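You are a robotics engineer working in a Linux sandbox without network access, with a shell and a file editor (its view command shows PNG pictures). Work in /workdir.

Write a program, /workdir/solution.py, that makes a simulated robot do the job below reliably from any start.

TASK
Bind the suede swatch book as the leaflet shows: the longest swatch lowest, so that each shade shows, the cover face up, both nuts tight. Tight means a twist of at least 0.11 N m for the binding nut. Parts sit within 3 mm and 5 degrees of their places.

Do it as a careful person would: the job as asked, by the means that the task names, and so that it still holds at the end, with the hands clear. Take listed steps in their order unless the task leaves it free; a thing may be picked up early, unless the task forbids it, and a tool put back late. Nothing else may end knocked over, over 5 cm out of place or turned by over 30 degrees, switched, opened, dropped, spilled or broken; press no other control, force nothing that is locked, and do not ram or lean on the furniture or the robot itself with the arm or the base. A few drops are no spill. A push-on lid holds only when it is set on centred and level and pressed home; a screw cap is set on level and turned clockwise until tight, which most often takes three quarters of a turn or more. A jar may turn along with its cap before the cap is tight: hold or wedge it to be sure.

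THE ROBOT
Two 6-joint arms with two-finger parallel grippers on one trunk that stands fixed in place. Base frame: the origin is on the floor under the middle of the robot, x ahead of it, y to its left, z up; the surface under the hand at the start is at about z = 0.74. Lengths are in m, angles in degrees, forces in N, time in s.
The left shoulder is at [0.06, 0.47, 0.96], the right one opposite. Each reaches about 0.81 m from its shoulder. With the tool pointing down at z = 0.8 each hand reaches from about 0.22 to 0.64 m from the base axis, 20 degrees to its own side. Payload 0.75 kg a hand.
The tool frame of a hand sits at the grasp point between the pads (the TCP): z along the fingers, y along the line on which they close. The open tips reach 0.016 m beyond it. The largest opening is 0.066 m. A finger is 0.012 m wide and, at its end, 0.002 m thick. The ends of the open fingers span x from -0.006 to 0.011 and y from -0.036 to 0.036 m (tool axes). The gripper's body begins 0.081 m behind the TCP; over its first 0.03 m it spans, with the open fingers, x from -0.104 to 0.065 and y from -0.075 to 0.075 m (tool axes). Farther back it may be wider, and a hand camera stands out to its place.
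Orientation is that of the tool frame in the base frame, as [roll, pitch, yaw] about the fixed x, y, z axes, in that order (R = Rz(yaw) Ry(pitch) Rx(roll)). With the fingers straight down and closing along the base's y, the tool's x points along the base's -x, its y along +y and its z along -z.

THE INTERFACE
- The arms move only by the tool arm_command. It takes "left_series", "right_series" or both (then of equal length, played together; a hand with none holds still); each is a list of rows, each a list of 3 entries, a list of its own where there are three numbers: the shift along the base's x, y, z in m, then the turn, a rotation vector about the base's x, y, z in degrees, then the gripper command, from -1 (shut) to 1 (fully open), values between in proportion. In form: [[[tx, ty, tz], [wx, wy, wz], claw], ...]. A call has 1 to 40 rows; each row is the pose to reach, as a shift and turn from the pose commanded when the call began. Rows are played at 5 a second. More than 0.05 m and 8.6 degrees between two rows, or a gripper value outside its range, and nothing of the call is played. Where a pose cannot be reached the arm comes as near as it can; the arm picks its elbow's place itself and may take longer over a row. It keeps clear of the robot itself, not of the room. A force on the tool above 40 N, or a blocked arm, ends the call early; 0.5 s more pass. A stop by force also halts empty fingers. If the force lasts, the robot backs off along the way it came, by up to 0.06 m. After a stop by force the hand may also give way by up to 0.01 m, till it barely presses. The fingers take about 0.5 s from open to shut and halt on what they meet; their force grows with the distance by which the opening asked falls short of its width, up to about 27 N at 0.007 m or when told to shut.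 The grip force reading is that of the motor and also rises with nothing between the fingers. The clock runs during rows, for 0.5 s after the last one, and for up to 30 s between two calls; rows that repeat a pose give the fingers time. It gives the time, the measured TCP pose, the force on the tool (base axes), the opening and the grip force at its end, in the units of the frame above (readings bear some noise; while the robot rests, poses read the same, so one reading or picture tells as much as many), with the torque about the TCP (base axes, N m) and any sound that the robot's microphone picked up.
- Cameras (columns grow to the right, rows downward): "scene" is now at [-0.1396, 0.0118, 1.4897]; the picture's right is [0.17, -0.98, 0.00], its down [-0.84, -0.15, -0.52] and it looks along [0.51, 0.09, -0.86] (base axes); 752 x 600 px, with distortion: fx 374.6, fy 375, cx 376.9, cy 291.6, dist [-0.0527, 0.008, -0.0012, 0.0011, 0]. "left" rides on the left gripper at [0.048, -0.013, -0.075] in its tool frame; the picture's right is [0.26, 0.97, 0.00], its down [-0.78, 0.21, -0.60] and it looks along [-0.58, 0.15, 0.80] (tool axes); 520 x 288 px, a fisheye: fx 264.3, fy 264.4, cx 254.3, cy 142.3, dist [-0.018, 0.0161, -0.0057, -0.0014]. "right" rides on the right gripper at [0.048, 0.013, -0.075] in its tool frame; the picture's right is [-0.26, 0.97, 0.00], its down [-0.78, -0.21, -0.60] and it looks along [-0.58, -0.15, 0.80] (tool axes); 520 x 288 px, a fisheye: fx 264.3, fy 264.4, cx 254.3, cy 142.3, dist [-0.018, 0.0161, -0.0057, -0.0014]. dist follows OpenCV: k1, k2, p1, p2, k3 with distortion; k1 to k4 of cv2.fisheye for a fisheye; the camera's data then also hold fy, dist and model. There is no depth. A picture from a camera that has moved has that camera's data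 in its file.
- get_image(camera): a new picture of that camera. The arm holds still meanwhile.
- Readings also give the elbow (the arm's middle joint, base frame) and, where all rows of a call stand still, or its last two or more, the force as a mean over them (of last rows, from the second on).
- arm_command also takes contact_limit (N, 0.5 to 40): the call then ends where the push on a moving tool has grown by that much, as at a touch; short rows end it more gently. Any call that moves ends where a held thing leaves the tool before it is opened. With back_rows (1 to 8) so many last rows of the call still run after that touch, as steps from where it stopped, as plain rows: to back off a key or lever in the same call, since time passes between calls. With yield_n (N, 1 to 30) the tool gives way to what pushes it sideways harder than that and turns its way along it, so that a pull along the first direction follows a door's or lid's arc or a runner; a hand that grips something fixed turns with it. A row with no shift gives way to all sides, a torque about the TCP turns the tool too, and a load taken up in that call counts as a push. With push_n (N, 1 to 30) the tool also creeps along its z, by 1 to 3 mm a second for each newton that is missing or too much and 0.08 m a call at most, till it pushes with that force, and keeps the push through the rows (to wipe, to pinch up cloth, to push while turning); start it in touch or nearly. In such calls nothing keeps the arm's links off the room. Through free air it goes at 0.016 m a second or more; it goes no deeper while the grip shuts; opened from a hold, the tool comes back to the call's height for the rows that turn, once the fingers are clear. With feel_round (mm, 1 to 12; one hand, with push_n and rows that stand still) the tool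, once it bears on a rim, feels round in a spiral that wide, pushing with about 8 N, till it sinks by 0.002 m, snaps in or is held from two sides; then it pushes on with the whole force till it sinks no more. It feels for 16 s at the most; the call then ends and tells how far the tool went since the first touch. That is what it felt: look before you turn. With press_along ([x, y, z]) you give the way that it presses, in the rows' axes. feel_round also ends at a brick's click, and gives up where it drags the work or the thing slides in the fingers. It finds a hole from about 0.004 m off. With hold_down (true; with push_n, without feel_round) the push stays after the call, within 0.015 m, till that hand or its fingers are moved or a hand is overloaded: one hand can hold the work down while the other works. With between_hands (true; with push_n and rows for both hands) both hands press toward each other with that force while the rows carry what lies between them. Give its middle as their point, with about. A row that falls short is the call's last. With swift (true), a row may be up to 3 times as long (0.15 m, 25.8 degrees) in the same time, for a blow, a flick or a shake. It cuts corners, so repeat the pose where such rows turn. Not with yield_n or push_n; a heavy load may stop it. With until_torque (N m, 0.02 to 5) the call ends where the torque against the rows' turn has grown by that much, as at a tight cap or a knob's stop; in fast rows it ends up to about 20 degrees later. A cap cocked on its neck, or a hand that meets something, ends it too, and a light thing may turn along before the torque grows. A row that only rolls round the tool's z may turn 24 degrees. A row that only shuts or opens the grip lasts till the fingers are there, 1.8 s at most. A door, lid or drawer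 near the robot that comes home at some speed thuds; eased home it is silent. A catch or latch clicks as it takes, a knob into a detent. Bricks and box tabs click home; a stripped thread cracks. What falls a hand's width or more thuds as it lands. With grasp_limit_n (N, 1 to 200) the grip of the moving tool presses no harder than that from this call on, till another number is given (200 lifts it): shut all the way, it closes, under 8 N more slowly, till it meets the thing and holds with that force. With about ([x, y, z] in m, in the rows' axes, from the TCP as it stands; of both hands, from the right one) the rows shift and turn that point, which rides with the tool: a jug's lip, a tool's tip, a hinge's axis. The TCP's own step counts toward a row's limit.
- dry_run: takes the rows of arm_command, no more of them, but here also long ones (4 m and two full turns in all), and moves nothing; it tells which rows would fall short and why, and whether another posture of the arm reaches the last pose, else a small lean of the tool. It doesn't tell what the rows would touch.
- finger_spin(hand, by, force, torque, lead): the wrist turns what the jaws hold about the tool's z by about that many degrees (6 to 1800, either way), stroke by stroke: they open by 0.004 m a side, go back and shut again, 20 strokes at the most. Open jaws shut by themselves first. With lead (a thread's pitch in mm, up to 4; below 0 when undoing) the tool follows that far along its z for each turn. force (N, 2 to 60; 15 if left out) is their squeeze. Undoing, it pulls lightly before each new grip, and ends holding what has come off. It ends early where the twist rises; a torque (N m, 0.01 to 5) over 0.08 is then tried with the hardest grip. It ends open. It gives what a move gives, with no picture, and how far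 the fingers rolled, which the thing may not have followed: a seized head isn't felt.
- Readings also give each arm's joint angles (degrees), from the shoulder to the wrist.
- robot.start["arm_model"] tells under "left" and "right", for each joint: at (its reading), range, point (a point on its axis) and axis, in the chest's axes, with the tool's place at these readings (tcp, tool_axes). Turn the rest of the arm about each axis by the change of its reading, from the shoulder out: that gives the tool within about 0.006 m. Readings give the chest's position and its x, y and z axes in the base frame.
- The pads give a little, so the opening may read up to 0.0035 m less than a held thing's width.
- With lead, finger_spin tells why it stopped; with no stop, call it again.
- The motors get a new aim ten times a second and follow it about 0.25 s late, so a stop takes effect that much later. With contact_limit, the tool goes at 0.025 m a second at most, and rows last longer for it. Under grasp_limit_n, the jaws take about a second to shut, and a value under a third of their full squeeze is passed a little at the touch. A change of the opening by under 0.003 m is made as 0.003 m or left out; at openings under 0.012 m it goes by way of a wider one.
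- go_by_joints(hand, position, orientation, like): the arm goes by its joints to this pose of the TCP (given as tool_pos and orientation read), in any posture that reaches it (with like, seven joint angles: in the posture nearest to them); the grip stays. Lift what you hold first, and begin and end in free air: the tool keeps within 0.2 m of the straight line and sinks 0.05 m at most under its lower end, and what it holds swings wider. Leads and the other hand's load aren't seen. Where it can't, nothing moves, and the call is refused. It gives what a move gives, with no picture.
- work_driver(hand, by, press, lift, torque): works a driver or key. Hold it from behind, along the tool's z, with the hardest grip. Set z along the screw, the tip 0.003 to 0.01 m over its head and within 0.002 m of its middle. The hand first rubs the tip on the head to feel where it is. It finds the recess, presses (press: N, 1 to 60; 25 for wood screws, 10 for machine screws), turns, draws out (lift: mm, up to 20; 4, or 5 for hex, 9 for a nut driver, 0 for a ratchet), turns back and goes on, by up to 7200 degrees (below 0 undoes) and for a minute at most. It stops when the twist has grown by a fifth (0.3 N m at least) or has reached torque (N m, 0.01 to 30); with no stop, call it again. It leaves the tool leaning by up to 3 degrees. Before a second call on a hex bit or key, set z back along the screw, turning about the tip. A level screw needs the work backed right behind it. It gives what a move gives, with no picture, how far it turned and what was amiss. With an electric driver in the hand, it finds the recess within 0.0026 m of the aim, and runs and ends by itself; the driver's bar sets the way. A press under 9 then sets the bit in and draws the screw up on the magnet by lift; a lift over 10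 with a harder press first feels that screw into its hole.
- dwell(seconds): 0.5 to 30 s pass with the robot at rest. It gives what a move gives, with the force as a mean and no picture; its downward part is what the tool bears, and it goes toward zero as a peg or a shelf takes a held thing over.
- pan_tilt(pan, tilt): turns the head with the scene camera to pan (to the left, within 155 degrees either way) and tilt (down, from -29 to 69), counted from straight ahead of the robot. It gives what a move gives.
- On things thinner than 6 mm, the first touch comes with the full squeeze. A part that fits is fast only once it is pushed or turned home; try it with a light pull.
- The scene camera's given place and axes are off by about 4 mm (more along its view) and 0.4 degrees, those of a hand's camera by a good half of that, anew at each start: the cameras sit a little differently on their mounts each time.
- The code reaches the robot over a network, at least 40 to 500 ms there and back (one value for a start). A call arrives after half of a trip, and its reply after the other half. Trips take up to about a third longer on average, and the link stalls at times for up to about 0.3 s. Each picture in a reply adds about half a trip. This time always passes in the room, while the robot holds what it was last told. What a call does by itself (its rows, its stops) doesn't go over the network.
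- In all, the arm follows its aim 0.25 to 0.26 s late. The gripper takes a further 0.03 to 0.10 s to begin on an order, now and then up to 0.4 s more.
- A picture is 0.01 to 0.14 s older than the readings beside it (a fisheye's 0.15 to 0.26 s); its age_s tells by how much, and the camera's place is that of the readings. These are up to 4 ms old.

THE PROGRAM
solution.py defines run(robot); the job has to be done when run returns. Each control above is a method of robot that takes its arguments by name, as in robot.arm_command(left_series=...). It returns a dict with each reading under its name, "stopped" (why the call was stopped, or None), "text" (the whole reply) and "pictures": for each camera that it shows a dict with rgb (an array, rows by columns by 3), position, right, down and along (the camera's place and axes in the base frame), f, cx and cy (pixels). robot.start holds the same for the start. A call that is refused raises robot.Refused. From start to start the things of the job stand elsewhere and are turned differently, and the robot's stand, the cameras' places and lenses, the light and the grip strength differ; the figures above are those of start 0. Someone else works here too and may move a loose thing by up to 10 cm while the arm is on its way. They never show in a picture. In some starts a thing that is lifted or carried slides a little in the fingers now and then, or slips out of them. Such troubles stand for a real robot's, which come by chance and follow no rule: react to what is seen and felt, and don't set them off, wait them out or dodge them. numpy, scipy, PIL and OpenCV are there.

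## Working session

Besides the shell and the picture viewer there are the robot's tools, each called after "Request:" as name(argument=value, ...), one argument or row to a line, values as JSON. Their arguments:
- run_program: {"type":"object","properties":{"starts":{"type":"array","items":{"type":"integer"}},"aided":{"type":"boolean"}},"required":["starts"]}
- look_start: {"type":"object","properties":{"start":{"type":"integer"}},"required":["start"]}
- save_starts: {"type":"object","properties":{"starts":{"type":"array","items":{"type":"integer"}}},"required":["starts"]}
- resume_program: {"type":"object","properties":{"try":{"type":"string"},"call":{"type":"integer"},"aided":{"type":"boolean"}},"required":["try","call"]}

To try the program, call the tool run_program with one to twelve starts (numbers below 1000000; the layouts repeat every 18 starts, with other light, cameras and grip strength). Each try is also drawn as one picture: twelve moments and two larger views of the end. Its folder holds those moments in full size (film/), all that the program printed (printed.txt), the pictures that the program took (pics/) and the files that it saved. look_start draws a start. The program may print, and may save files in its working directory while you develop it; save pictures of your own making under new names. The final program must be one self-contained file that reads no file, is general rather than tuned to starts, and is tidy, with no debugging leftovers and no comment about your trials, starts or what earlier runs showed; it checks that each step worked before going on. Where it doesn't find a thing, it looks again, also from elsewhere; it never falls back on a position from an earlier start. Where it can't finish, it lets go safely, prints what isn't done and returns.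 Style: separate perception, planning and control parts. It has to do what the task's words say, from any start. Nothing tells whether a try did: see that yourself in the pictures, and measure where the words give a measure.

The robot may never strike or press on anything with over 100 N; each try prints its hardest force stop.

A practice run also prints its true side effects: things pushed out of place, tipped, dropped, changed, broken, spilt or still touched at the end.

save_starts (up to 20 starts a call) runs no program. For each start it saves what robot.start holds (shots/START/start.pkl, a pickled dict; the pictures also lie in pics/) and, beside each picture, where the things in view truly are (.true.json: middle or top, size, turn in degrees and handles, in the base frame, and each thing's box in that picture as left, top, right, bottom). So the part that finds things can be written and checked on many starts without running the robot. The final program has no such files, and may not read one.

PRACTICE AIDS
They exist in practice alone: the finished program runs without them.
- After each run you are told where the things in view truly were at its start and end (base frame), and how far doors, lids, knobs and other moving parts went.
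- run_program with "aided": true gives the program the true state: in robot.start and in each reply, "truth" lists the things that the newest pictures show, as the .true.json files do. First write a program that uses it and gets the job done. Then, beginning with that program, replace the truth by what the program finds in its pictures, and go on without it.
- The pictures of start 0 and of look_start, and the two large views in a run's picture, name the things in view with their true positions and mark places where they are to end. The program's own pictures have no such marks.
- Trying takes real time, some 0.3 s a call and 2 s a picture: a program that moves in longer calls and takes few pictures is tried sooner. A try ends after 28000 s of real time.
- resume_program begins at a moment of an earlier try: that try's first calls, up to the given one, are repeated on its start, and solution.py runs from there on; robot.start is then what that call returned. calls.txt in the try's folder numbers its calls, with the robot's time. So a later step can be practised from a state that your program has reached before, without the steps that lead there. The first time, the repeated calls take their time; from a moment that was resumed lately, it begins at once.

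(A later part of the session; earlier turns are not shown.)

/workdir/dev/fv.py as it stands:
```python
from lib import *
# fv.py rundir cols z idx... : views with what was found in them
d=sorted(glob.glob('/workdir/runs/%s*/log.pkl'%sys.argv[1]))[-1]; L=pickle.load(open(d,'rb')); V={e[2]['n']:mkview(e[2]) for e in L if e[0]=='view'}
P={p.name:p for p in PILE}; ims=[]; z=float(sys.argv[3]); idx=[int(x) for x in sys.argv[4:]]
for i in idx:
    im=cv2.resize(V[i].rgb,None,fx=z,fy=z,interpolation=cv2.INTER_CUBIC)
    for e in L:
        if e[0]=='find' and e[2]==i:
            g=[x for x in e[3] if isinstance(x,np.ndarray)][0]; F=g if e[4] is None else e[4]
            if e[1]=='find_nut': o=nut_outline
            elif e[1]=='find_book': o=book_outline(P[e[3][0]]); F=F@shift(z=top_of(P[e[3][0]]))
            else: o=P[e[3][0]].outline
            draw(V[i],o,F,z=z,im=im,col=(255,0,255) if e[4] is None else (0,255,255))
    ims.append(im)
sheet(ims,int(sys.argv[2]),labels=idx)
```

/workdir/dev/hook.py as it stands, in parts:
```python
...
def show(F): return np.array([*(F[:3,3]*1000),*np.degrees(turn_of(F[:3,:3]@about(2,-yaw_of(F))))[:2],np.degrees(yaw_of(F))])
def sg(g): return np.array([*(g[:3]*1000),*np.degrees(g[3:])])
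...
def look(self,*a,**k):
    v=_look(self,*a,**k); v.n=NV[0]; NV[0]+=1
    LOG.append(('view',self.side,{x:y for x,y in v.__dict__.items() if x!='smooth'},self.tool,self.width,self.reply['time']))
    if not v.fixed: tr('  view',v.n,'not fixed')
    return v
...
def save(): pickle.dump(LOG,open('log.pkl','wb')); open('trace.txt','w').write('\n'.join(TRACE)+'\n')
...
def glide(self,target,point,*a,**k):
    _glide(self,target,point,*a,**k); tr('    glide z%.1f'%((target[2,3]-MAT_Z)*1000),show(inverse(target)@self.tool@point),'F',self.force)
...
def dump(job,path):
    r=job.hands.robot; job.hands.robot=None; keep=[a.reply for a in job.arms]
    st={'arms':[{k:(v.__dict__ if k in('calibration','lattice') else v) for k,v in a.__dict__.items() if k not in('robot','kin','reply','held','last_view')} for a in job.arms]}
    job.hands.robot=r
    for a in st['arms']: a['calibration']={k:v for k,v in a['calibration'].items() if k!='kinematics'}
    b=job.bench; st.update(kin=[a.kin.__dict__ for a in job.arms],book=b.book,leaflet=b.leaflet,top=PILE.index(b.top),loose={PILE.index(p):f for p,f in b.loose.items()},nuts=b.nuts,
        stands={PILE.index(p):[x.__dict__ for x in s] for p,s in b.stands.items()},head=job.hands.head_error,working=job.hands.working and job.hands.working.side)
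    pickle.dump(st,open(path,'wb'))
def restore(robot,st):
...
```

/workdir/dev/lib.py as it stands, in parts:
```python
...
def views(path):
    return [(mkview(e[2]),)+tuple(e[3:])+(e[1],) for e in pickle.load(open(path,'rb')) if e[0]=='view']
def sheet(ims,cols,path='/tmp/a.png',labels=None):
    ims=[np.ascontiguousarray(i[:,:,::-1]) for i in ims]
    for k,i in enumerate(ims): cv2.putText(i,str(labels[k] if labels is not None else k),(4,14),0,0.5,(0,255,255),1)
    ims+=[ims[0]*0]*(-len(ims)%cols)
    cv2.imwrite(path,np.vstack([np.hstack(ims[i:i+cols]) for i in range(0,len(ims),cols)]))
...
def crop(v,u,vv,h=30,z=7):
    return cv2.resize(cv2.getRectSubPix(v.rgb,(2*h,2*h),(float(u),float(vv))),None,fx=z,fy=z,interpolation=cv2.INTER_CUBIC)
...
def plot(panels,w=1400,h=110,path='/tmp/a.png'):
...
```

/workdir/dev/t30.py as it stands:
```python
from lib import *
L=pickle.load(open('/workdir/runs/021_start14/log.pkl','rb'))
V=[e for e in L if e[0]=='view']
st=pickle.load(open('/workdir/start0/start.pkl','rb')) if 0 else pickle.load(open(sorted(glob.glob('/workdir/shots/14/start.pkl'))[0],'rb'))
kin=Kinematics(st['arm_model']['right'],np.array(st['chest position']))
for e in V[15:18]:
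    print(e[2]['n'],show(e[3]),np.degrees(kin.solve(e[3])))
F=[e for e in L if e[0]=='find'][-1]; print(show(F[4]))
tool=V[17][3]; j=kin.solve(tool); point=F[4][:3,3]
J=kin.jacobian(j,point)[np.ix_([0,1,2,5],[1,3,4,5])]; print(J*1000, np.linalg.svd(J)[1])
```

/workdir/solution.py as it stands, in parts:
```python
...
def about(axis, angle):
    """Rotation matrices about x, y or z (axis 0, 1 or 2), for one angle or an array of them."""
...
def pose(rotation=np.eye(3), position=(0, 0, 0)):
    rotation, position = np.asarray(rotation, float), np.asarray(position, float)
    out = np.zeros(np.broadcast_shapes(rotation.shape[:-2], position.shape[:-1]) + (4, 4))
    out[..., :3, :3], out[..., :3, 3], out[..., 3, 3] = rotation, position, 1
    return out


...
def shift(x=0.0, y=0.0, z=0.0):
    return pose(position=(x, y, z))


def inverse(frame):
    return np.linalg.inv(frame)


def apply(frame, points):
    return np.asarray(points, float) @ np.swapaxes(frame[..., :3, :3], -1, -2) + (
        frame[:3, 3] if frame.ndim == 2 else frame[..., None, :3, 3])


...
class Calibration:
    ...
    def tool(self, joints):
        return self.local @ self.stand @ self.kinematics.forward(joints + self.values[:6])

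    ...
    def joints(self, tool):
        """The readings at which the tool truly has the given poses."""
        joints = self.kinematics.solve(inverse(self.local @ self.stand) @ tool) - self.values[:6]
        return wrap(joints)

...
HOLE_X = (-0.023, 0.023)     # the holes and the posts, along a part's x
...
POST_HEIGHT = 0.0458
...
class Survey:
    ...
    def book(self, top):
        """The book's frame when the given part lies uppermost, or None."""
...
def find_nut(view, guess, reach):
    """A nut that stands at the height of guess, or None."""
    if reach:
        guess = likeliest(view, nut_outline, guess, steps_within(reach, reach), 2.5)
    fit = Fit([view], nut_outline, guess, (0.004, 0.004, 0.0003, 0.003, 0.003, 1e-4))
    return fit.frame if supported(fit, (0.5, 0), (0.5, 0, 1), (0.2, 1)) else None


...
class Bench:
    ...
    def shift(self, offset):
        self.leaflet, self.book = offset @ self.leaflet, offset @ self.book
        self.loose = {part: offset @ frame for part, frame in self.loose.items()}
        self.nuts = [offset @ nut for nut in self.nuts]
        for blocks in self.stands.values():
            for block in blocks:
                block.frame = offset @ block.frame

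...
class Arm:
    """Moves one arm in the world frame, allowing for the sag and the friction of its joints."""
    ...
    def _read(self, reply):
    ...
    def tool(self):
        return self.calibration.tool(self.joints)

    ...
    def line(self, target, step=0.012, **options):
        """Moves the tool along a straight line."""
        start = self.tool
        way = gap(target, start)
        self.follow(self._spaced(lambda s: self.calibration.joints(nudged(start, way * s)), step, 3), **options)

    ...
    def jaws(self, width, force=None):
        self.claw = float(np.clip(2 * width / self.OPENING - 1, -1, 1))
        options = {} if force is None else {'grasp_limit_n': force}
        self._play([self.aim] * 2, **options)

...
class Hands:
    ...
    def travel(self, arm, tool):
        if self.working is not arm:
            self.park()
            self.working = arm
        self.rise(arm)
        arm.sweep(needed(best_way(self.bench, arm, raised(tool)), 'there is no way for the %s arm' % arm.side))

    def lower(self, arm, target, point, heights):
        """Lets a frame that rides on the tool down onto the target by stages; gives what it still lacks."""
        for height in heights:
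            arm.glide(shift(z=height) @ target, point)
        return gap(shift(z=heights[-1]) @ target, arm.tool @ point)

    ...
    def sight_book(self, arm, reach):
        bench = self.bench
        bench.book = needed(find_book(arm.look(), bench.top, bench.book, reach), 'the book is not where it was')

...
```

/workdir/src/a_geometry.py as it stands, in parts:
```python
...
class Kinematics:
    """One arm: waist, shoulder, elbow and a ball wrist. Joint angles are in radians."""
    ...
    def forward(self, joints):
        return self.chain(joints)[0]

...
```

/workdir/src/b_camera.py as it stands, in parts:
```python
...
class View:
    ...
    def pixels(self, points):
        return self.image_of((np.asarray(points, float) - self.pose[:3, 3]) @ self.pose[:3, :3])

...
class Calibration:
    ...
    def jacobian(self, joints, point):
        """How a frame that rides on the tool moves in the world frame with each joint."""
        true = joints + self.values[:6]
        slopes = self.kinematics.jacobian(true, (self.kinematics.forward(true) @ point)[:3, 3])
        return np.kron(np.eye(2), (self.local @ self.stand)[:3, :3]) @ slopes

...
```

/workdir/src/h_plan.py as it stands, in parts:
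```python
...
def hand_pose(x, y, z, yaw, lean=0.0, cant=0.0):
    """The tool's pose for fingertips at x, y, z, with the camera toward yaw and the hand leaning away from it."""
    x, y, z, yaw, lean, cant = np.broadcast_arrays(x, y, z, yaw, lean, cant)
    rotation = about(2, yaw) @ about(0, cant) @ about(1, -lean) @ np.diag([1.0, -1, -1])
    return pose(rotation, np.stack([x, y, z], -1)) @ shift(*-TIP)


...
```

```bash
cd /workdir/dev; cat >> t30.py <<'E'
for e in L:
    if e[0]=='find' and e[4] is not None and e[2]>=12: print(e[1],e[2],show(e[4]))
print(np.degrees(kin.range))
E
python t30.py | tail -14; cat ../runs/021_start14/pics/0{60,61,62,63}*right.json 2>/dev/null | head -c 600; ls ../runs/021_start14/pics | tail
```

```text
 [-644.03    0.42 -100.05    0.11]
 [   0.00 -372.46    1.09 -903.30]] [ 0.98  0.68  0.16  0.13]
find_held 12 [ 390.73   89.67  762.88    0.12   -0.13 -134.84]
find_flat 13 [473.25 -71.34 758.81  -0.09  -0.07 -84.58]
find_flat 14 [473.22 -71.31 758.65  -0.12  -0.05 -84.59]
find_held 15 [474.97 -71.52 758.84  -0.12  -0.33 -85.65]
find_book 16 [ 390.84   88.11  740.00    0.00    0.00 -134.82]
find_held 17 [ 416.24   66.53  810.41    0.19   -0.04 -122.69]
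[[-175.00  175.00]
 [-104.00   70.00]
 [   2.00  178.00]
 [-175.00  175.00]
 [-105.00  126.00]
 [-175.00  175.00]]
064_right.json
064_right.png
067_right.json
067_right.png
073_right.json
073_right.png
077_right.json
077_right.png
080_right.json
080_right.png
```

```bash
cd /workdir; cat > dev/mkr.sh <<'E'
#!/bin/sh
# mkr.sh STATE.pkl xN.py
cd /workdir; (cat src/[a-y]_*.py dev/hook.py; echo "import base64; STATE=pickle.loads(base64.b64decode('$(base64 -w0 $1)'))"; cat $2) > solution.py
E
chmod +x dev/mkr.sh
cat > dev/x8.py <<'E'
PL=[]
_pl=Arm._play
def _play(self,aims,**o):
    try: _pl(self,aims,**o)
    finally: PL.append((self.side,aims[-1],self.joints,self.force,self.torque,self.reply['time'],self.width,self.tool))
Arm._play=_play
def run(robot):
    job=restore(robot,STATE); H,B=job.hands,job.bench; L,R=job.arms; a=L
    try:
        a._read(robot.start); print(show(B.book),[show(n)[:2] for n in B.nuts],show(B.leaflet))
        N=min(B.nuts,key=lambda n:n[1,3]); G=pose(about(2,np.pi)@np.diag([1.,-1,-1]),(0,0,.0183))
        a.jaws(.04); H.travel(a,N@G); N=find_nut(a.look(),N,.015)
        a.line(shift(z=.018)@N@G,.006); N=find_nut(a.look(),N,0)
        print(sg(H.lower(a,N,inverse(G),(.009,.004,0)))); N=find_nut(a.look(),N,0); print(show(inverse(a.tool)@N))
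        a.held=('nut',inverse(a.tool)@N); a.jaws(0,15); a.held=('nut',inverse(a.tool)@find_nut(a.look(),a.tool@a.held[1],0)); print(show(a.held[1]),a.width)
        a.line(shift(z=.012)@a.tool,.003)
        post=B.book@shift(HOLE_X[0],0,POST_HEIGHT); post=shift(*post[:3,3])
        # roll near the low end
        out=np.arctan2(*(post[:3,3]-a.kin.shoulder)[1::-1])
        for yaw in np.radians(np.arange(0,360,5)):
            T=post@pose(about(2,yaw))@G
            if abs(np.degrees(a.calibration.joints(T)[5])+150)<3: break
        post=post@pose(about(2,yaw)); print(np.degrees(a.calibration.joints(T)))
        H.travel(a,shift(z=.03)@T@shift(-.015)); H.sight_book(a,.01); print(show(B.book))
        post[:3,3]=apply(B.book,[HOLE_X[0],0,POST_HEIGHT])
        a.line(shift(z=.02)@post@G,.006); v=a.look(); a.held=('nut',inverse(a.tool)@find_nut(v,a.tool@a.held[1],0)); print(show(a.held[1]))
        P=pose(inverse(G)[:3,:3],a.held[1][:3,3])
        for k in range(5):
            if k: a.line(shift(z=.02)@post@G,.006)
            m=H.lower(a,post,P,(.011,.006,.002)); print(sg(m))
            if np.hypot(*m[:2])<.0008: break
        for h in (-.002,-.005):
            a.glide(shift(z=h)@post,P,learn=False); print(show(inverse(post)@a.tool@P),a.force)
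        v=a.look(); print(show(inverse(post)@a.tool@P),[t for t in robot.get_image(camera='left')['truth'] if 'nut' in t['name']])
        dump(job,'state.pkl')
    except Exception: print(traceback.format_exc()[-900:])
    finally: save(); pickle.dump(PL,open('pl.pkl','wb'))
E
dev/mkr.sh runs/021_start3/state.pkl dev/x8.py
```

```text
(no output)
```

Request:
resume_program(
  try="runs/021_start3",
  call=307,
  aided=true,
)

```text
start 3: the program ran to its end; ended at 606 s after 28 calls; force stops 0; side effects: sb nut1 is still touched; picture: runs/022_start3/film.png
truly, at the start (base frame, m): back board middle [0.382, 0.05, 0.763], turned -90.0 degrees; brown swatch middle [0.477, -0.129, 0.758], turned -85.0 degrees; red swatch middle [0.393, 0.288, 0.758], turned -92.0 degrees; orange swatch middle [0.327, -0.143, 0.758], turned -85.0 degrees; beige swatch middle [0.543, 0.284, 0.758], turned -92.0 degrees; green swatch middle [0.318, 0.29, 0.758], turned -92.0 degrees; blue swatch middle [0.552, -0.122, 0.758], turned -85.0 degrees; grey swatch middle [0.468, 0.286, 0.758], turned -92.0 degrees; front cover middle [0.402, -0.136, 0.758], turned -85.0 degrees; binding plate middle [0.52, 0.091, 0.757], turned -103.0 degrees; binding nut middle [0.396, 0.402, 0.746], turned 162.0 degrees; binding nut middle [0.29, 0.12, 0.746], turned -153.0 degrees; swatch rack middle [0.44, -0.133, 0.748], turned -85.0 degrees; swatch rack middle [0.43, 0.287, 0.748], turned -92.0 degrees; plate rest middle [0.52, 0.091, 0.747], turned -103.0 degrees; swatch book leaflet middle [0.672, 0.062, 0.885], turned -91.0 degrees
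truly, at the end (base frame, m): back board middle [0.388, 0.046, 0.763], turned -91.0 degrees; brown swatch middle [0.388, 0.048, 0.748], turned -91.0 degrees; red swatch middle [0.389, 0.054, 0.751], turned -91.0 degrees; orange swatch middle [0.388, 0.06, 0.754], turned -91.0 degrees; beige swatch middle [0.388, 0.067, 0.758], turned -91.0 degrees; green swatch middle [0.388, 0.072, 0.761], turned -91.0 degrees; blue swatch middle [0.389, 0.079, 0.765], turned -91.0 degrees; grey swatch middle [0.389, 0.084, 0.768], turned -91.0 degrees; front cover middle [0.389, 0.09, 0.771], turned -91.0 degrees; binding plate middle [0.389, 0.099, 0.775], turned -91.0 degrees; binding nut middle [0.396, 0.402, 0.746], turned 162.0 degrees; binding nut middle [0.392, 0.12, 0.792], turned 6.0 degrees; plate rest middle [0.52, 0.091, 0.747], turned -103.0 degrees; swatch rack middle [0.43, 0.287, 0.748], turned -92.0 degrees; swatch rack middle [0.439, -0.133, 0.748], turned -85.0 degrees; swatch book leaflet middle [0.672, 0.062, 0.885], turned -91.0 degrees
[390.8  99.3 740.0   0.0   0.0 -90.8] [array([399.9, 407.2]), array([293.9, 121.2])] [610.4  58.1 740.0   0.0  -0.0   1.4]
[-0.9  1.3 -0.5  0.1  0.4 -0.2]
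[   0.7    1.3   18.8  179.8    0.7 -179.8]
[  -1.6    0.3   18.5  179.9    0.7 -179.8] 0.018
[  46.9   36.5   86.1   -0.4   57.1 -150.8]
[390.7  99.1 740.0   0.0   0.0 -90.8]
[  -1.5    0.2   18.2  179.9    0.7 -179.8]
[ 1.5 -1.1  0.5 -0.7 -0.8 -0.0]
[ 0.7  0.3 -0.1 -0.3 -0.4 -0.1]
[-1.2  1.2 -0.2  0.1 -0.0  0.1] [-1.5  0.8  2.8]
[-1.8  1.7 -1.0  0.2  0.2  0.1] [-1.4  1.5  5.5]
[-3.0  1.5 -1.0  0.1  0.3  0.1] [{'name': 'binding nut', 'centre': [0.396, 0.402, 0.746], 'size': [0.02, 0.02, 0.012], 'yaw': 162.0, 'tilt': 0, 'foot_top_z': [0.74, 0.752]}, {'name': 'binding nut', 'centre': [0.392, 0.12, 0.792], 'size': [0.02, 0.02, 0.012], 'yaw': 6.0, 'tilt': 0, 'foot_top_z': [0.786, 0.798]}]
```

```bash
cd /workdir; tail -4 runs/022_start3/calls.txt; cat runs/022_start3/trace.txt; cd dev; python fv.py 022 3 1 0 1 2 3 4 5 6
```

```text
332 603.3 s arm_command
333 605.0 s arm_command
334 605.2 s get_image
335 605.5 s get_image
  find_nut v0  [-1.5 -1.3  0.0  0.0  0.0  0.0] 0.81 0.82 nan nan nan nan
  find_nut v1  [-0.1  0.1 -0.1 -0.0  0.0  0.0] 0.70 0.77 nan nan nan nan
    glide z9.0 [-0.2  0.2  0.1  0.3 -0.2  0.3] F [-1.3  1.7  2.7]
    glide z4.0 [ 1.0 -1.7  1.1 -0.2 -0.5  0.2] F [ 0.1 -1.2  2.0]
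    glide z-0.0 [ 0.9 -1.3  0.5 -0.1 -0.4  0.2] F [ 0.5 -0.6  2.0]
  find_nut v2  [ 0.1 -0.0  0.0  0.0  0.0  0.0] 0.79 0.67 nan nan nan nan
  find_nut v3  [ 2.4 -1.2  0.2  0.0  0.0  0.0] 0.64 0.57 nan nan nan nan
  find_book v4 binding plate [ 0.2 -0.1  0.0  0.0  0.0 -0.0] 0.33 0.61 0.61 0.94 0.65 0.72
  find_nut v5  [-0.1 -0.0  0.3  0.0  0.0  0.0] 0.89 0.56 nan nan nan nan
    glide z56.8 [ 3.0 -0.9 -2.2 -0.5 -1.1 -0.0] F [-4.1  4.6  0.1]
    glide z51.8 [ 1.8 -0.5 -0.6 -0.4 -0.9  0.0] F [-3.4  3.0  2.5]
    glide z47.8 [ 1.8 -0.5 -0.5 -0.4 -1.0  0.0] F [-4.1  4.4  1.2]
    glide z56.8 [ 1.7 -0.3 -1.0 -0.2 -0.6  0.1] F [-5.7  5.6  1.2]
    glide z51.8 [ 1.2  0.1  0.1 -0.1 -0.5  0.1] F [-3.6  2.9  1.7]
    glide z47.8 [ 0.5  0.5  0.1 -0.1 -0.4  0.1] F [-3.6  3.9  1.0]
    glide z43.8 [-1.2  1.2  1.8  0.1 -0.0  0.1] F [-1.5  0.8  2.8]
    glide z40.8 [-1.8  1.7  4.0  0.2  0.2  0.1] F [-1.4  1.5  5.5]
```

View /tmp/a.png

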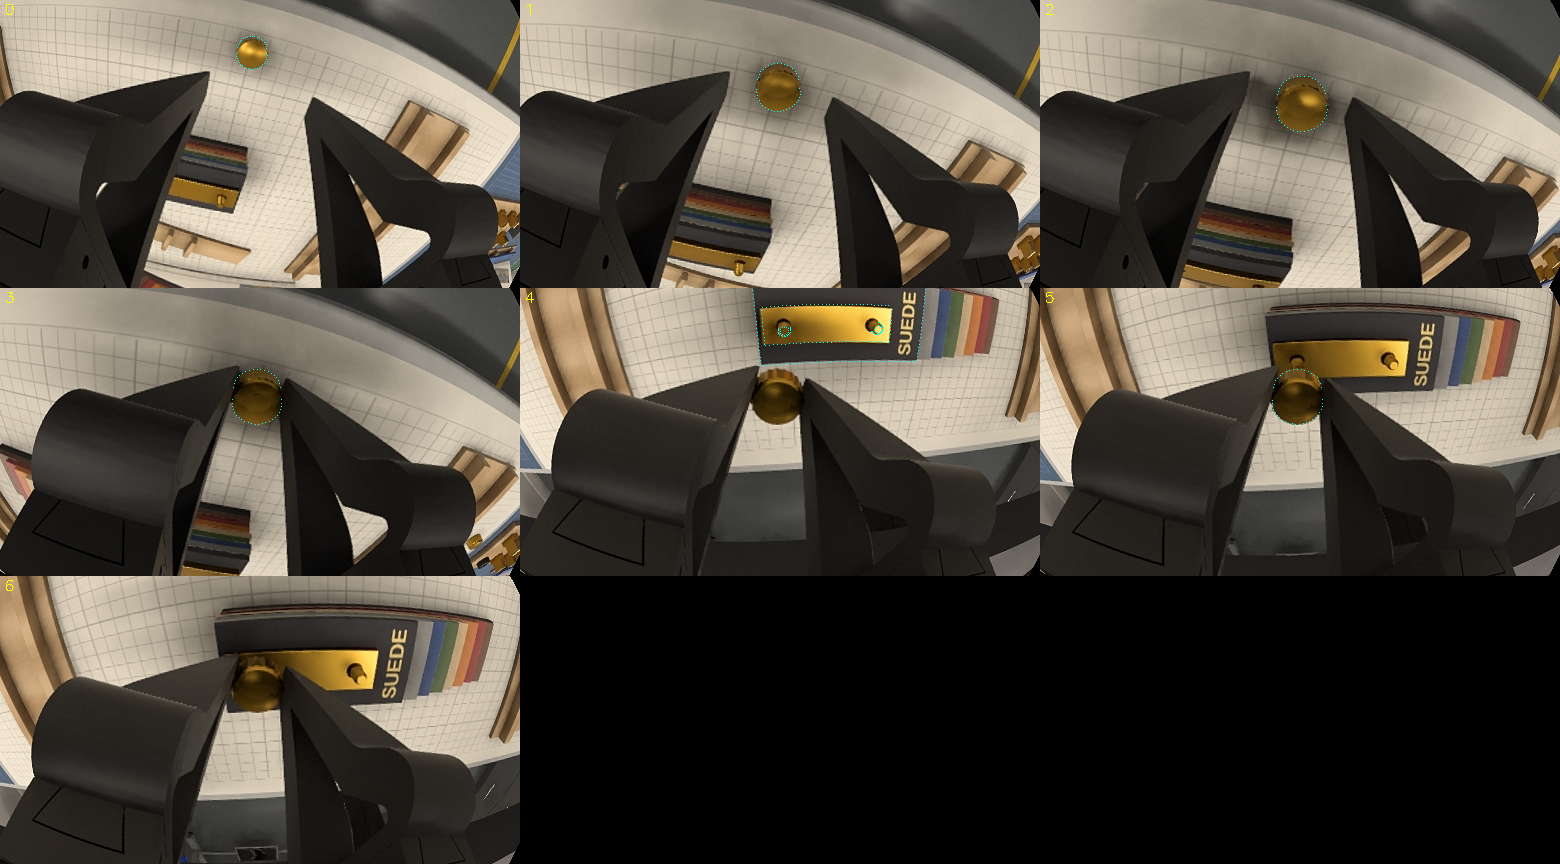

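```bash
cd /workdir; cat > dev/x9.py <<'E'
def tail(r): t=r['text']; i=t.find('head pan'); return t[t.find('\n',i):].strip()[:700]+' | '+t[:t.find('time:')][:500]
def run(robot):
    job=restore(robot,STATE); H,B=job.hands,job.bench; L,R=job.arms; a=L
    post=shift(*apply(B.book,[HOLE_X[0],0,POST_HEIGHT])); P=shift(-.0015,.0002,.0182)
    def st(r,tag=''):
        a._read(r); print(tag,'t%.1f'%r['time'],(apply(a.tool,P[:3,3])-post[:3,3])*1000,'roll %.1f'%np.degrees(a.joints[5]),'F',a.force,'T',(a.torque*100).round(),a.width,r['stopped'])
    def tru():
        T=robot.get_image(camera='left')['truth']; print('   ',[(t['centre'],t['yaw'],t['tilt']) for t in T if ('nut' in t['name'] and t['centre'][2]>.76) or 'plate'==t['name'][-5:]])
    try:
        still=[[[0,0,0],[0,0,0],-1]]
        r=robot.arm_command(left_series=still*2,push_n=6,feel_round=4); st(r,'feel'); print(tail(r)); tru()
        for k in range(5):
            z=a.kin.forward(a.joints)[:3,2]
            r=robot.arm_command(left_series=[[[0,0,0],(z*12*(i+1)).tolist(),-1] for i in range(5)],push_n=5,until_torque=.2); st(r,'turn'); tru()
        print(tail(r)); a.look()
    except Exception: print(traceback.format_exc()[-900:])
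    finally: save()
E
dev/mkr.sh runs/022_start3/state.pkl dev/x9.py
```

```text
(no output)
```

Request:
resume_program(
  try="runs/022_start3",
  call=335,
  aided=true,
)

```text
start 3: the program ran to its end; ended at 629 s after 13 calls; force stops 0; side effects: sb plate is still touched; sb nut1 is still touched; picture: runs/023_start3/film.png
truly, at the start (base frame, m): back board middle [0.382, 0.05, 0.763], turned -90.0 degrees; brown swatch middle [0.477, -0.129, 0.758], turned -85.0 degrees; red swatch middle [0.393, 0.288, 0.758], turned -92.0 degrees; orange swatch middle [0.327, -0.143, 0.758], turned -85.0 degrees; beige swatch middle [0.543, 0.284, 0.758], turned -92.0 degrees; green swatch middle [0.318, 0.29, 0.758], turned -92.0 degrees; blue swatch middle [0.552, -0.122, 0.758], turned -85.0 degrees; grey swatch middle [0.468, 0.286, 0.758], turned -92.0 degrees; front cover middle [0.402, -0.136, 0.758], turned -85.0 degrees; binding plate middle [0.52, 0.091, 0.757], turned -103.0 degrees; binding nut middle [0.396, 0.402, 0.746], turned 162.0 degrees; binding nut middle [0.29, 0.12, 0.746], turned -153.0 degrees; swatch rack middle [0.44, -0.133, 0.748], turned -85.0 degrees; swatch rack middle [0.43, 0.287, 0.748], turned -92.0 degrees; plate rest middle [0.52, 0.091, 0.747], turned -103.0 degrees; swatch book leaflet middle [0.672, 0.062, 0.885], turned -91.0 degrees
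truly, at the end (base frame, m): back board middle [0.385, 0.048, 0.763], turned -90.0 degrees; brown swatch middle [0.385, 0.05, 0.748], turned -90.0 degrees; red swatch middle [0.386, 0.056, 0.751], turned -90.0 degrees; orange swatch middle [0.385, 0.062, 0.754], turned -89.0 degrees; beige swatch middle [0.385, 0.069, 0.758], turned -90.0 degrees; green swatch middle [0.385, 0.074, 0.761], turned -90.0 degrees; blue swatch middle [0.385, 0.081, 0.765], turned -90.0 degrees; grey swatch middle [0.385, 0.086, 0.768], turned -90.0 degrees; front cover middle [0.385, 0.092, 0.771], turned -90.0 degrees; binding plate middle [0.385, 0.101, 0.775], turned -90.0 degrees; binding nut middle [0.396, 0.402, 0.746], turned 162.0 degrees; binding nut middle [0.398, 0.118, 0.786], turned -15.0 degrees; plate rest middle [0.52, 0.091, 0.747], turned -103.0 degrees; swatch rack middle [0.43, 0.287, 0.748], turned -92.0 degrees; swatch rack middle [0.439, -0.133, 0.748], turned -85.0 degrees; swatch book leaflet middle [0.672, 0.062, 0.885], turned -91.0 degrees
feel t622.4 [  3.9  -2.8 -11.4] roll -151.4 F [-1.1 -0.9  8.7] T [ 4.0 15.0  4.0] 0.0177 None
] | 
    [([0.385, 0.101, 0.775], -90.0, 0), ([0.396, 0.119, 0.786], 8.0, 42)]
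turn t623.9 [  7.1  -3.2 -11.5] roll -175.0 F [ 2.0 -4.8  3.7] T [-3.0 12.0 18.0] 0.0177 None
    [([0.385, 0.101, 0.775], -90.0, 0), ([0.398, 0.117, 0.786], -15.0, 42)]
turn t625.0 [  7.1  -3.2 -11.5] roll -175.0 F [ 2.8 -4.4  5.9] T [-7.0 12.0 17.0] 0.0177 None
    [([0.385, 0.101, 0.775], -90.0, 0), ([0.398, 0.117, 0.786], -15.0, 42)]
turn t626.1 [  7.1  -3.1 -11.5] roll -175.0 F [ 1.6 -3.7  5.9] T [-5.0 13.0 15.0] 0.0177 None
    [([0.385, 0.101, 0.775], -90.0, 0), ([0.398, 0.117, 0.786], -15.0, 42)]
turn t627.2 [  7.1  -3.0 -11.4] roll -175.0 F [ 1.6 -4.4  6.1] T [-7.0 11.0 16.0] 0.0177 None
    [([0.385, 0.101, 0.775], -90.0, 0), ([0.398, 0.117, 0.786], -15.0, 42)]
turn t628.3 [  7.1  -3.0 -11.4] roll -175.0 F [ 2.7 -3.1  5.0] T [-7.0 14.0 12.0] 0.0177 None
    [([0.385, 0.101, 0.775], -90.0, 0), ([0.398, 0.118, 0.786], -15.0, 42)]
] |
```

```bash
cd /workdir/dev; cat > t31.py <<'E'
from lib import *
PL=pickle.load(open(glob.glob('/workdir/runs/%s*/pl.pkl'%sys.argv[1])[0],'rb'))
last=None
for s,aim,q,F,T,t,w,tool in PL:
    if last is not None: print('%.1f'%t,'dq',np.clip(np.degrees(q-last[1]),-9.99,9.99),'daim',np.clip(np.degrees(aim-last[0]),-9.99,9.99),'lag',np.degrees(aim-q))
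    last=aim,q
E
python t31.py 022
```

```text
563.8 dq [ 9.99  9.99 -9.99  0.10 -9.99  9.99] daim [ 9.99  9.99 -9.99  0.39 -9.99  9.99] lag [-0.08 -0.27 -1.54  0.37  0.50 -0.29]
567.0 dq [-0.02  6.94  0.86  0.22 -7.93 -0.35] daim [-0.23  6.92  1.76  0.05 -8.46 -0.56] lag [-0.29 -0.28 -0.65  0.20 -0.03 -0.50]
569.4 dq [-0.00  1.18 -0.02 -0.31 -1.04  0.55] daim [ 0.30  1.13  0.16 -0.60 -1.10  1.13] lag [ 0.01 -0.33 -0.48 -0.08 -0.10  0.08]
571.1 dq [ 0.01  0.55 -0.01 -0.03 -1.10 -0.08] daim [ 0.01  0.68  0.02  0.13 -0.71 -0.78] lag [ 0.01 -0.20 -0.45  0.07  0.29 -0.63]
572.7 dq [-0.02  0.62  0.03 -0.01 -0.58 -0.00] daim [ 0.01  0.60 -0.01 -0.03 -0.42  0.03] lag [ 0.04 -0.22 -0.49  0.05  0.44 -0.59]
575.3 dq [ 0.03  0.26  0.02  0.04  0.21 -0.30] daim [ 0.00  0.00  0.00  0.00  0.00  0.00] lag [ 0.01 -0.48 -0.51  0.01  0.24 -0.29]
577.5 dq [ 0.00 -1.50 -0.01 -0.09  1.49  0.03] daim [-0.01 -2.80 -0.13  0.10  1.40  0.21] lag [ 0.00 -1.78 -0.63  0.19  0.15 -0.11]
580.2 dq [-0.03 -8.00 -1.48  0.05  9.24 -0.03] daim [ 0.01 -7.79 -1.79 -0.07  9.35 -0.05] lag [ 0.04 -1.58 -0.94  0.07  0.26 -0.13]
587.9 dq [-9.26  7.35 -9.99  0.25  6.20 -9.99] daim [-9.69  8.38 -9.99  0.19  5.70 -9.99] lag [-0.38 -0.55 -0.81  0.01 -0.24 -0.50]
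589.9 dq [-0.97  3.27 -3.86  0.05  0.61 -1.00] daim [-0.91  3.17 -3.57  0.18  0.33 -0.91] lag [-0.33 -0.64 -0.52  0.14 -0.51 -0.41]
592.2 dq [-0.00  1.31 -0.03 -0.10 -0.59 -0.04] daim [ 0.34  1.37 -0.13 -0.45 -0.31  0.45] lag [ 0.01 -0.58 -0.62 -0.21 -0.24  0.08]
593.7 dq [-0.02  0.41 -0.02 -0.01 -0.62 -0.01] daim [ 0.01  0.45  0.16 -0.05 -0.77  0.32] lag [ 0.04 -0.54 -0.44 -0.25 -0.38  0.41]
595.2 dq [-0.01  0.49 -0.04  0.03 -0.31 -0.01] daim [-0.02  0.46 -0.02  0.06 -0.46 -0.20] lag [ 0.03 -0.57 -0.42 -0.21 -0.53  0.23]
596.9 dq [ 0.01 -2.30  0.40 -0.08  1.09  0.03] daim [ 0.33 -3.82  0.76  0.14  1.48  0.16] lag [ 0.35 -2.09 -0.06  0.01 -0.15  0.37]
598.9 dq [-0.01  1.14 -0.12  0.14 -0.71  0.01] daim [-0.33  2.53 -0.40 -0.00 -1.22 -0.32] lag [ 0.03 -0.69 -0.34 -0.14 -0.66  0.03]
600.4 dq [ 0.03  0.47 -0.01 -0.02 -0.52  0.03] daim [-0.01  0.60 -0.12 -0.10 -0.40 -0.12] lag [-0.01 -0.56 -0.45 -0.22 -0.53 -0.11]
601.9 dq [ 0.00  0.48 -0.03  0.00 -0.52  0.00] daim [ 0.03  0.48 -0.01 -0.07 -0.45  0.21] lag [ 0.02 -0.56 -0.43 -0.29 -0.45  0.09]
603.3 dq [-0.01  0.28 -0.01 -0.02 -0.71  0.00] daim [ 0.00  0.49 -0.03 -0.01 -0.38  0.04] lag [ 0.03 -0.35 -0.45 -0.28 -0.12  0.13]
605.0 dq [ 0.02  0.07  0.04  0.00 -0.32  0.01] daim [-0.01  0.36 -0.01  0.03 -0.15 -0.13] lag [-0.00 -0.06 -0.50 -0.26  0.04 -0.02]
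```

```bash
cd /workdir; cat > dev/x10.py <<'E'
def run(robot):
    job=restore(robot,STATE); H,B=job.hands,job.bench; L,R=job.arms; a=L; D=[]
    try:
        a._read(robot.start)
        for yaw in (200,20):
            H.travel(a,hand_pose(.39,.12,.84,np.radians(yaw))); print(np.degrees(a.joints))
            for j in (4,3,1,2,0):
                for sgn,n in ((1,16),(-1,16)):
                    for k in range(n):
                        aim=a.aim.copy(); aim[j]+=np.radians(sgn*(.15 if j in(3,4) else .2)); a._play([aim]*2); D.append((yaw,j,aim,a.joints,a.force,a.torque))
    except Exception: print(traceback.format_exc()[-900:])
    finally: pickle.dump(D,open('d.pkl','wb'))
E
dev/mkr.sh runs/021_start3/state.pkl dev/x10.py
```

```text
(no output)
```

Request:
resume_program(
  try="runs/021_start3",
  call=307,
  aided=true,
)

```text
start 3: the program ran to its end; ended at 911 s after 322 calls; force stops 0; side effects: none; picture: runs/024_start3/film.png
truly, at the start (base frame, m): back board middle [0.382, 0.05, 0.763], turned -90.0 degrees; brown swatch middle [0.477, -0.129, 0.758], turned -85.0 degrees; red swatch middle [0.393, 0.288, 0.758], turned -92.0 degrees; orange swatch middle [0.327, -0.143, 0.758], turned -85.0 degrees; beige swatch middle [0.543, 0.284, 0.758], turned -92.0 degrees; green swatch middle [0.318, 0.29, 0.758], turned -92.0 degrees; blue swatch middle [0.552, -0.122, 0.758], turned -85.0 degrees; grey swatch middle [0.468, 0.286, 0.758], turned -92.0 degrees; front cover middle [0.402, -0.136, 0.758], turned -85.0 degrees; binding plate middle [0.52, 0.091, 0.757], turned -103.0 degrees; binding nut middle [0.396, 0.402, 0.746], turned 162.0 degrees; binding nut middle [0.29, 0.12, 0.746], turned -153.0 degrees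; swatch rack middle [0.44, -0.133, 0.748], turned -85.0 degrees; swatch rack middle [0.43, 0.287, 0.748], turned -92.0 degrees; plate rest middle [0.52, 0.091, 0.747], turned -103.0 degrees; swatch book leaflet middle [0.672, 0.062, 0.885], turned -91.0 degrees
truly, at the end (base frame, m): back board middle [0.388, 0.046, 0.763], turned -91.0 degrees; brown swatch middle [0.388, 0.048, 0.748], turned -91.0 degrees; red swatch middle [0.389, 0.054, 0.751], turned -91.0 degrees; orange swatch middle [0.388, 0.06, 0.754], turned -91.0 degrees; beige swatch middle [0.388, 0.067, 0.758], turned -91.0 degrees; green swatch middle [0.388, 0.072, 0.761], turned -91.0 degrees; blue swatch middle [0.389, 0.079, 0.765], turned -91.0 degrees; grey swatch middle [0.389, 0.084, 0.768], turned -91.0 degrees; front cover middle [0.389, 0.09, 0.771], turned -91.0 degrees; binding plate middle [0.389, 0.099, 0.775], turned -91.0 degrees; binding nut middle [0.396, 0.402, 0.746], turned 162.0 degrees; binding nut middle [0.29, 0.12, 0.746], turned -153.0 degrees; plate rest middle [0.52, 0.091, 0.747], turned -103.0 degrees; swatch rack middle [0.43, 0.287, 0.748], turned -92.0 degrees; swatch rack middle [0.439, -0.133, 0.748], turned -85.0 degrees; swatch book leaflet middle [0.672, 0.062, 0.885], turned -91.0 degrees
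[46.7 31.6 83.7 -0.2 64.6 68.9]
[  47.6   31.4   83.6   -0.4   64.6 -110.1]
```

```bash
cd /workdir/dev; cat > t32.py <<'E'
from lib import *
D=pickle.load(open(glob.glob('/workdir/runs/%s*/d.pkl'%sys.argv[1])[0],'rb'))
P=[]
for yaw in (200,20):
  for j in (4,3,1,2,0):
    d=[x for x in D if x[0]==yaw and x[1]==j]; A=np.degrees([x[2] for x in d]); Q=np.degrees([x[3] for x in d])
    print(yaw,j,'lag',' '.join('%.2f'%v for v in (A-Q)[:,j])); print('   others ptp',np.ptp(Q,axis=0))
E
python t32.py 024
```

```text
200 4 lag 0.25 0.44 0.40 0.18 0.36 0.33 0.29 0.41 0.35 0.50 0.19 0.27 0.42 0.53 0.01 0.17 -0.01 -0.21 0.11 -0.05 -0.22 0.16 0.01 -0.23 -0.03 -0.18 -0.40 -0.23 -0.40 -0.36 -0.45 -0.45
   others ptp [ 0.22  0.61  0.94  0.23  2.45  0.15]
200 3 lag 0.36 0.19 0.38 0.52 0.36 0.51 0.07 0.22 0.07 0.22 0.37 0.52 0.42 0.57 0.43 0.56 0.40 0.27 0.12 -0.03 0.05 -0.10 -0.02 0.01 -0.14 -0.08 -0.24 -0.17 -0.15 -0.09 -0.03 -0.17
   others ptp [ 0.09  0.15  0.14  2.06  0.59  0.28]
200 1 lag -0.63 -0.64 -0.46 -0.45 -0.52 -0.71 -0.52 -0.35 -0.25 -0.22 -0.23 -0.39 -0.46 -0.32 -0.49 -0.39 -0.59 -0.80 -1.01 -1.21 -1.39 -1.57 -1.70 -1.88 -1.79 -1.97 -1.85 -1.97 -2.10 -2.11 -1.99 -1.96
   others ptp [ 0.06  2.78  0.27  0.33  0.88  0.08]
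200 2 lag -0.60 -0.48 -0.31 -0.42 -0.19 0.02 -0.26 -0.29 -0.29 -0.47 -0.26 -0.09 -0.37 -0.21 -0.13 -0.06 -0.29 -0.50 -0.63 -0.76 -0.96 -0.89 -0.85 -0.77 -0.56 -0.75 -0.66 -0.82 -1.01 -1.22 -1.10 -0.72
   others ptp [ 0.09  0.41  2.57  0.29  0.90  0.12]
200 0 lag 0.20 0.37 0.41 0.32 0.31 0.33 0.41 0.31 0.26 0.38 0.31 0.24 0.28 0.28 0.20 0.30 0.10 -0.10 -0.29 -0.34 -0.38 -0.43 -0.45 -0.42 -0.51 -0.26 -0.30 -0.38 -0.40 -0.42 -0.31 -0.32
   others ptp [ 2.90  0.23  0.35  0.43  0.85  0.29]
20 4 lag 0.01 0.17 0.29 0.16 0.26 0.41 0.31 0.08 0.24 0.55 0.02 0.17 0.32 0.48 0.02 0.17 0.02 -0.32 0.10 -0.04 -0.31 -0.42 -0.01 -0.15 -0.41 -0.06 -0.15 -0.30 -0.06 -0.11 0.03 0.05
   others ptp [ 0.14  0.34  0.37  0.26  2.47  0.29]
20 3 lag -0.02 0.10 0.25 0.18 0.33 0.47 -0.08 0.05 -0.07 0.08 0.23 0.40 0.00 0.15 0.26 0.39 0.26 0.11 -0.04 -0.19 -0.04 -0.16 -0.05 -0.22 -0.08 -0.23 -0.38 -0.34 -0.47 0.00 -0.15 -0.03
   others ptp [ 0.08  0.12  0.16  1.98  0.53  0.11]
20 1 lag -0.73 -0.56 -0.35 -0.60 -0.43 -0.45 -0.31 -0.27 -0.09 -0.51 -0.30 -0.27 -0.15 -0.59 -0.41 -0.33 -0.55 -0.76 -0.93 -1.15 -1.35 -1.54 -1.72 -1.56 -1.75 -1.91 -1.84 -1.92 -1.96 -1.77 -1.89 -1.82
   others ptp [ 0.08  2.63  0.46  0.30  0.99  0.06]
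20 2 lag -0.43 -0.21 -0.43 -0.40 -0.59 -0.74 -0.64 -0.46 -0.26 -0.28 -0.34 -0.14 -0.10 0.02 -0.30 -0.68 -0.89 -1.06 -0.97 -0.98 -0.77 -0.72 -0.91 -0.79 -0.99 -1.08 -0.67 -0.80 -0.87 -0.85 -0.67 -0.64
   others ptp [ 0.05  0.57  3.28  0.39  0.87  0.07]
20 0 lag 0.26 0.41 0.39 0.37 0.50 0.45 0.44 0.45 0.32 0.28 0.34 0.34 0.32 0.34 0.43 0.50 0.30 0.10 -0.12 -0.32 -0.21 -0.17 -0.36 -0.28 -0.30 -0.28 -0.26 -0.25 -0.18 -0.09 -0.20 -0.31
   others ptp [ 2.78  0.17  0.45  0.36  0.77  0.15]
```

```bash
cd /workdir/dev; cat > t32.py <<'E'
from lib import *
D=pickle.load(open(glob.glob('/workdir/runs/%s*/d.pkl'%sys.argv[1])[0],'rb'))
A=np.degrees([x[2] for x in D]); Q=np.degrees([x[3] for x in D]); F=np.array([x[4] for x in D]); T=np.array([x[5] for x in D])
P=[]
for j in range(6):
    a=A[:,j].copy(); q=Q[:,j].copy()
    for s in (slice(0,160),slice(160,320)): m=a[s][0]; a[s]-=m; q[s]-=m
    P.append(('joint %d'%j,[a,q]))
plot(P,h=150)
E
python t32.py 024
```

```text
(no output)
```

View /tmp/a.png

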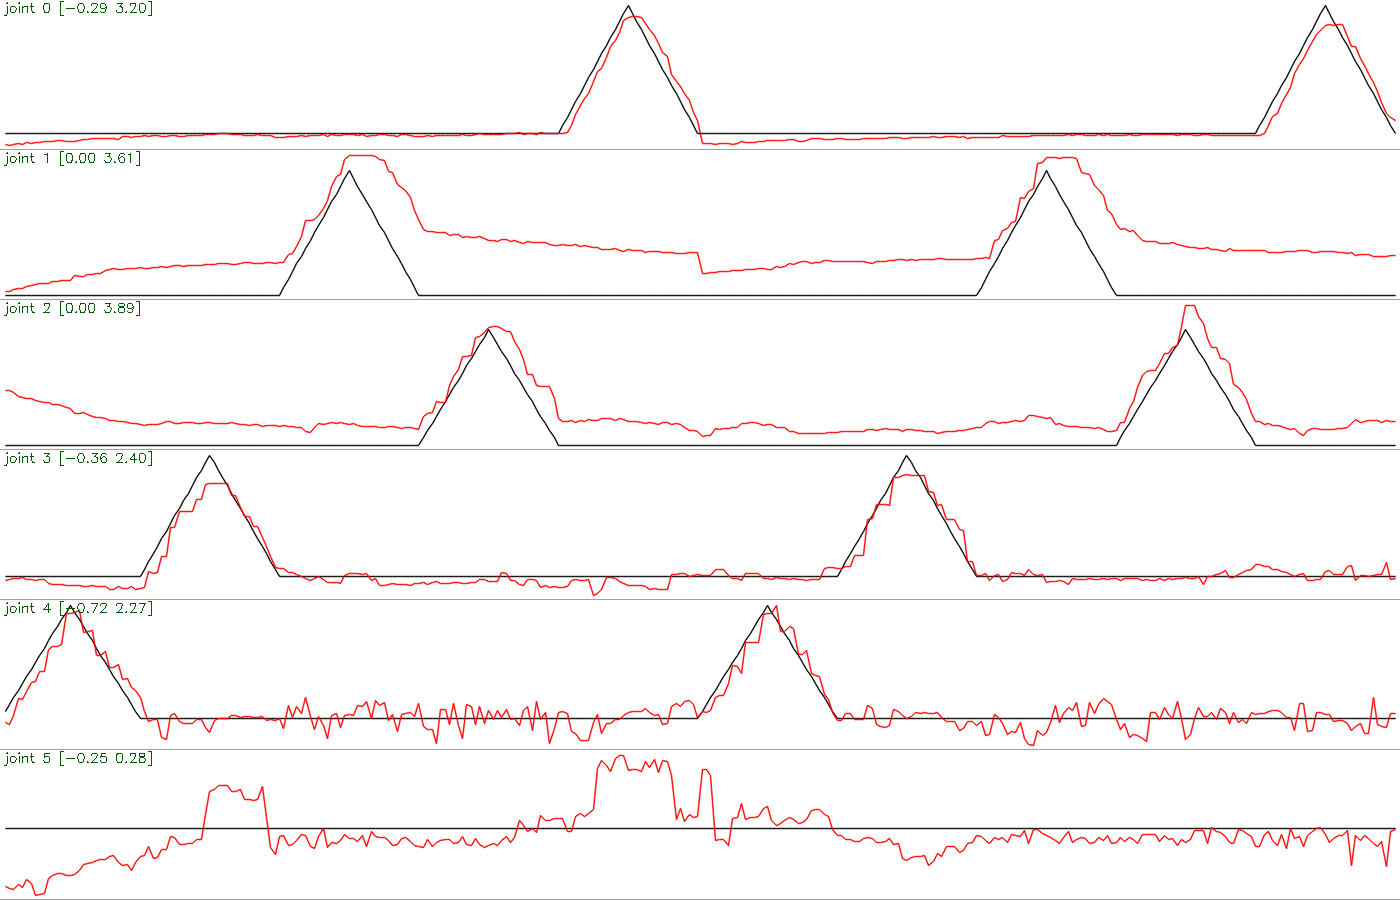

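```bash
cd /workdir/dev; cat > t33.py <<'E'
from lib import *
L=pickle.load(open(glob.glob('/workdir/runs/022*/log.pkl')[0],'rb'))
V=views(glob.glob('/workdir/runs/022*/log.pkl')[0])
for v in V: print(v[0].n,v[0].fixed,show(v[1]),v[2])
for e in L:
    if e[0]=='find' and e[1]=='find_nut': print(e[2],show(e[4]))
ims=[]
for i in (2,3,5,6):
    v=V[i][0]; c=v.pixels(apply(V[i][1],[0,0,.012])); ims.append(crop(v,*c,h=45,z=5))
v=V[4][0]; ims+=[crop(v,265,40,45,5),crop(v,355,40,45,5)]
sheet(ims,3)
E
python t33.py
```

```text
0 True [ 290.04  122.22  830.27 -179.76   -0.60 -179.81] 0.0402
1 True [ 291.59  119.56  775.94 -179.96    0.13  179.96] 0.0402
2 True [ 292.91  118.76  758.76  179.85    0.67 -179.79] 0.0402
3 True [ 291.86  120.15  756.97 -179.85    0.31  179.90] 0.018
4 True [ 376.09  126.56  832.72 -168.95   61.47  -19.99] 0.018
5 True [ 391.66  122.08  823.11 -169.05   61.36  -19.95] 0.018
6 True [394.77 119.44 802.92 169.09 -61.35 -19.94] 0.018
0 [ 292.36  119.96  740.03    0.01    0.01    0.00]
1 [ 292.21  120.06  739.97    0.01    0.01    0.00]
2 [ 292.32  120.04  739.97    0.01    0.01    0.00]
3 [293.56 120.30 738.41   0.32   0.33  -0.31]
5 [390.06 122.47 804.96   0.04  -0.10 159.82]
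```

View /tmp/a.png

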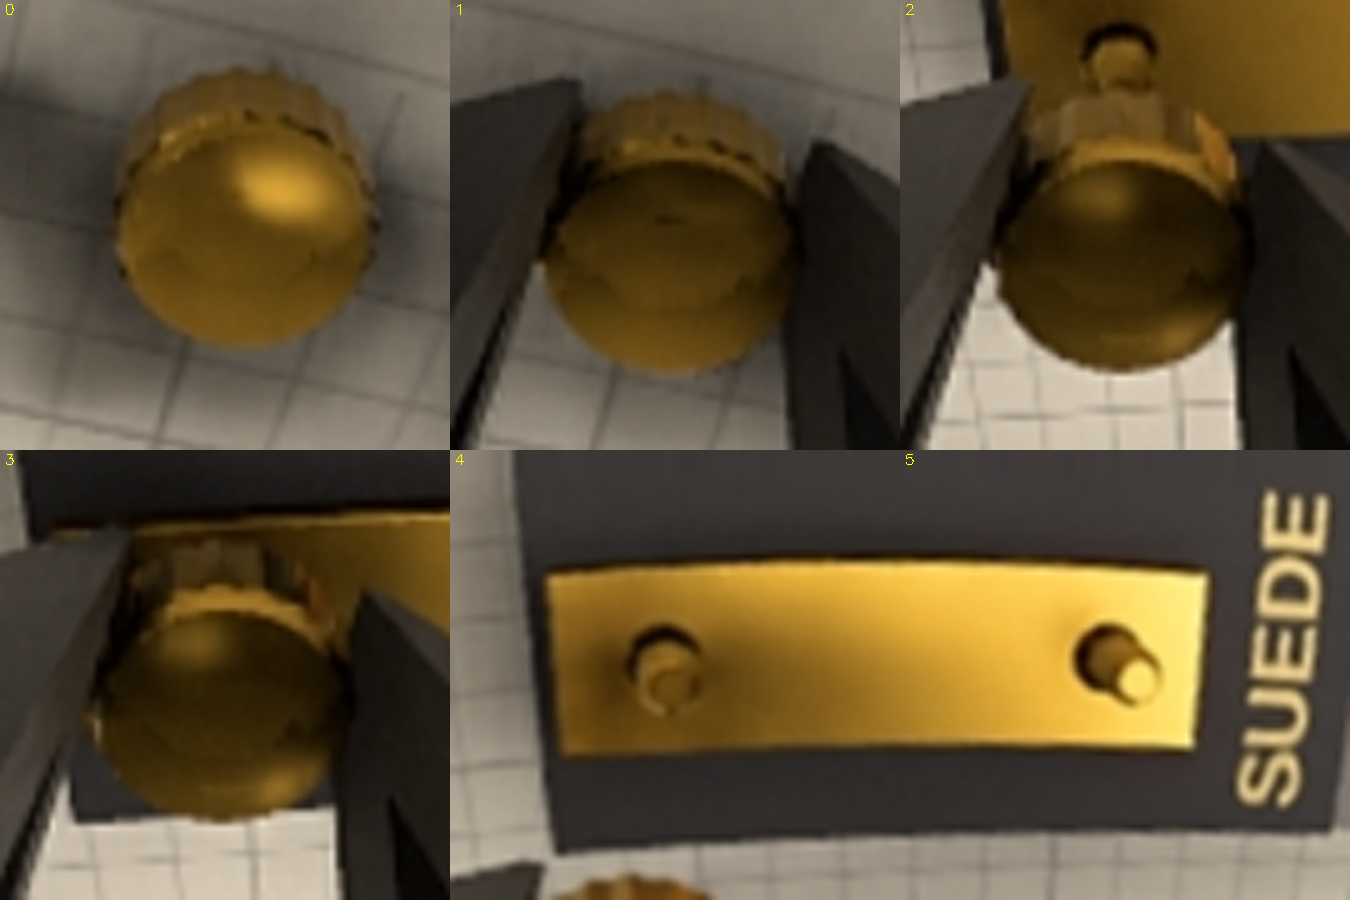

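```bash
cd /workdir/dev; cat > t34.py <<'E'
from lib import *
D=pickle.load(open(glob.glob('/workdir/runs/024*/d.pkl')[0],'rb'))
st=pickle.load(open('/workdir/runs/021_start3/state.pkl','rb')); kin=Kinematics.__new__(Kinematics); kin.__dict__.update(st['kin'][0])
lag=np.degrees([x[2]-x[3] for x in D]); tau=np.array([kin.jacobian(x[3],kin.forward(x[3])[:3,3]).T@np.concatenate([x[4],x[5]]) for x in D])
P=[]
for j in range(6):
    A=np.stack([lag[:,j],np.ones(len(lag))],1); c=np.linalg.lstsq(A,tau[:,j],rcond=None)[0]; print(j,'N m per deg, offset',c.round(3).tolist(),'rms',np.std(tau[:,j]-A@c).round(3),np.std(tau[:,j]).round(3))
    P.append(('j%d'%j,[tau[:,j],A@c]))
plot(P,h=150)
E
python t34.py
```

```text
0 N m per deg, offset [-0.532, 0.007] rms 0.252 0.266
1 N m per deg, offset [-0.666, -0.475] rms 0.528 0.598
2 N m per deg, offset [-2.274, -1.12] rms 1.066 1.195
3 N m per deg, offset [-0.155, -0.013] rms 0.109 0.112
4 N m per deg, offset [-1.147, 0.097] rms 0.713 0.76
5 N m per deg, offset [-0.139, -0.007] rms 0.039 0.041
```

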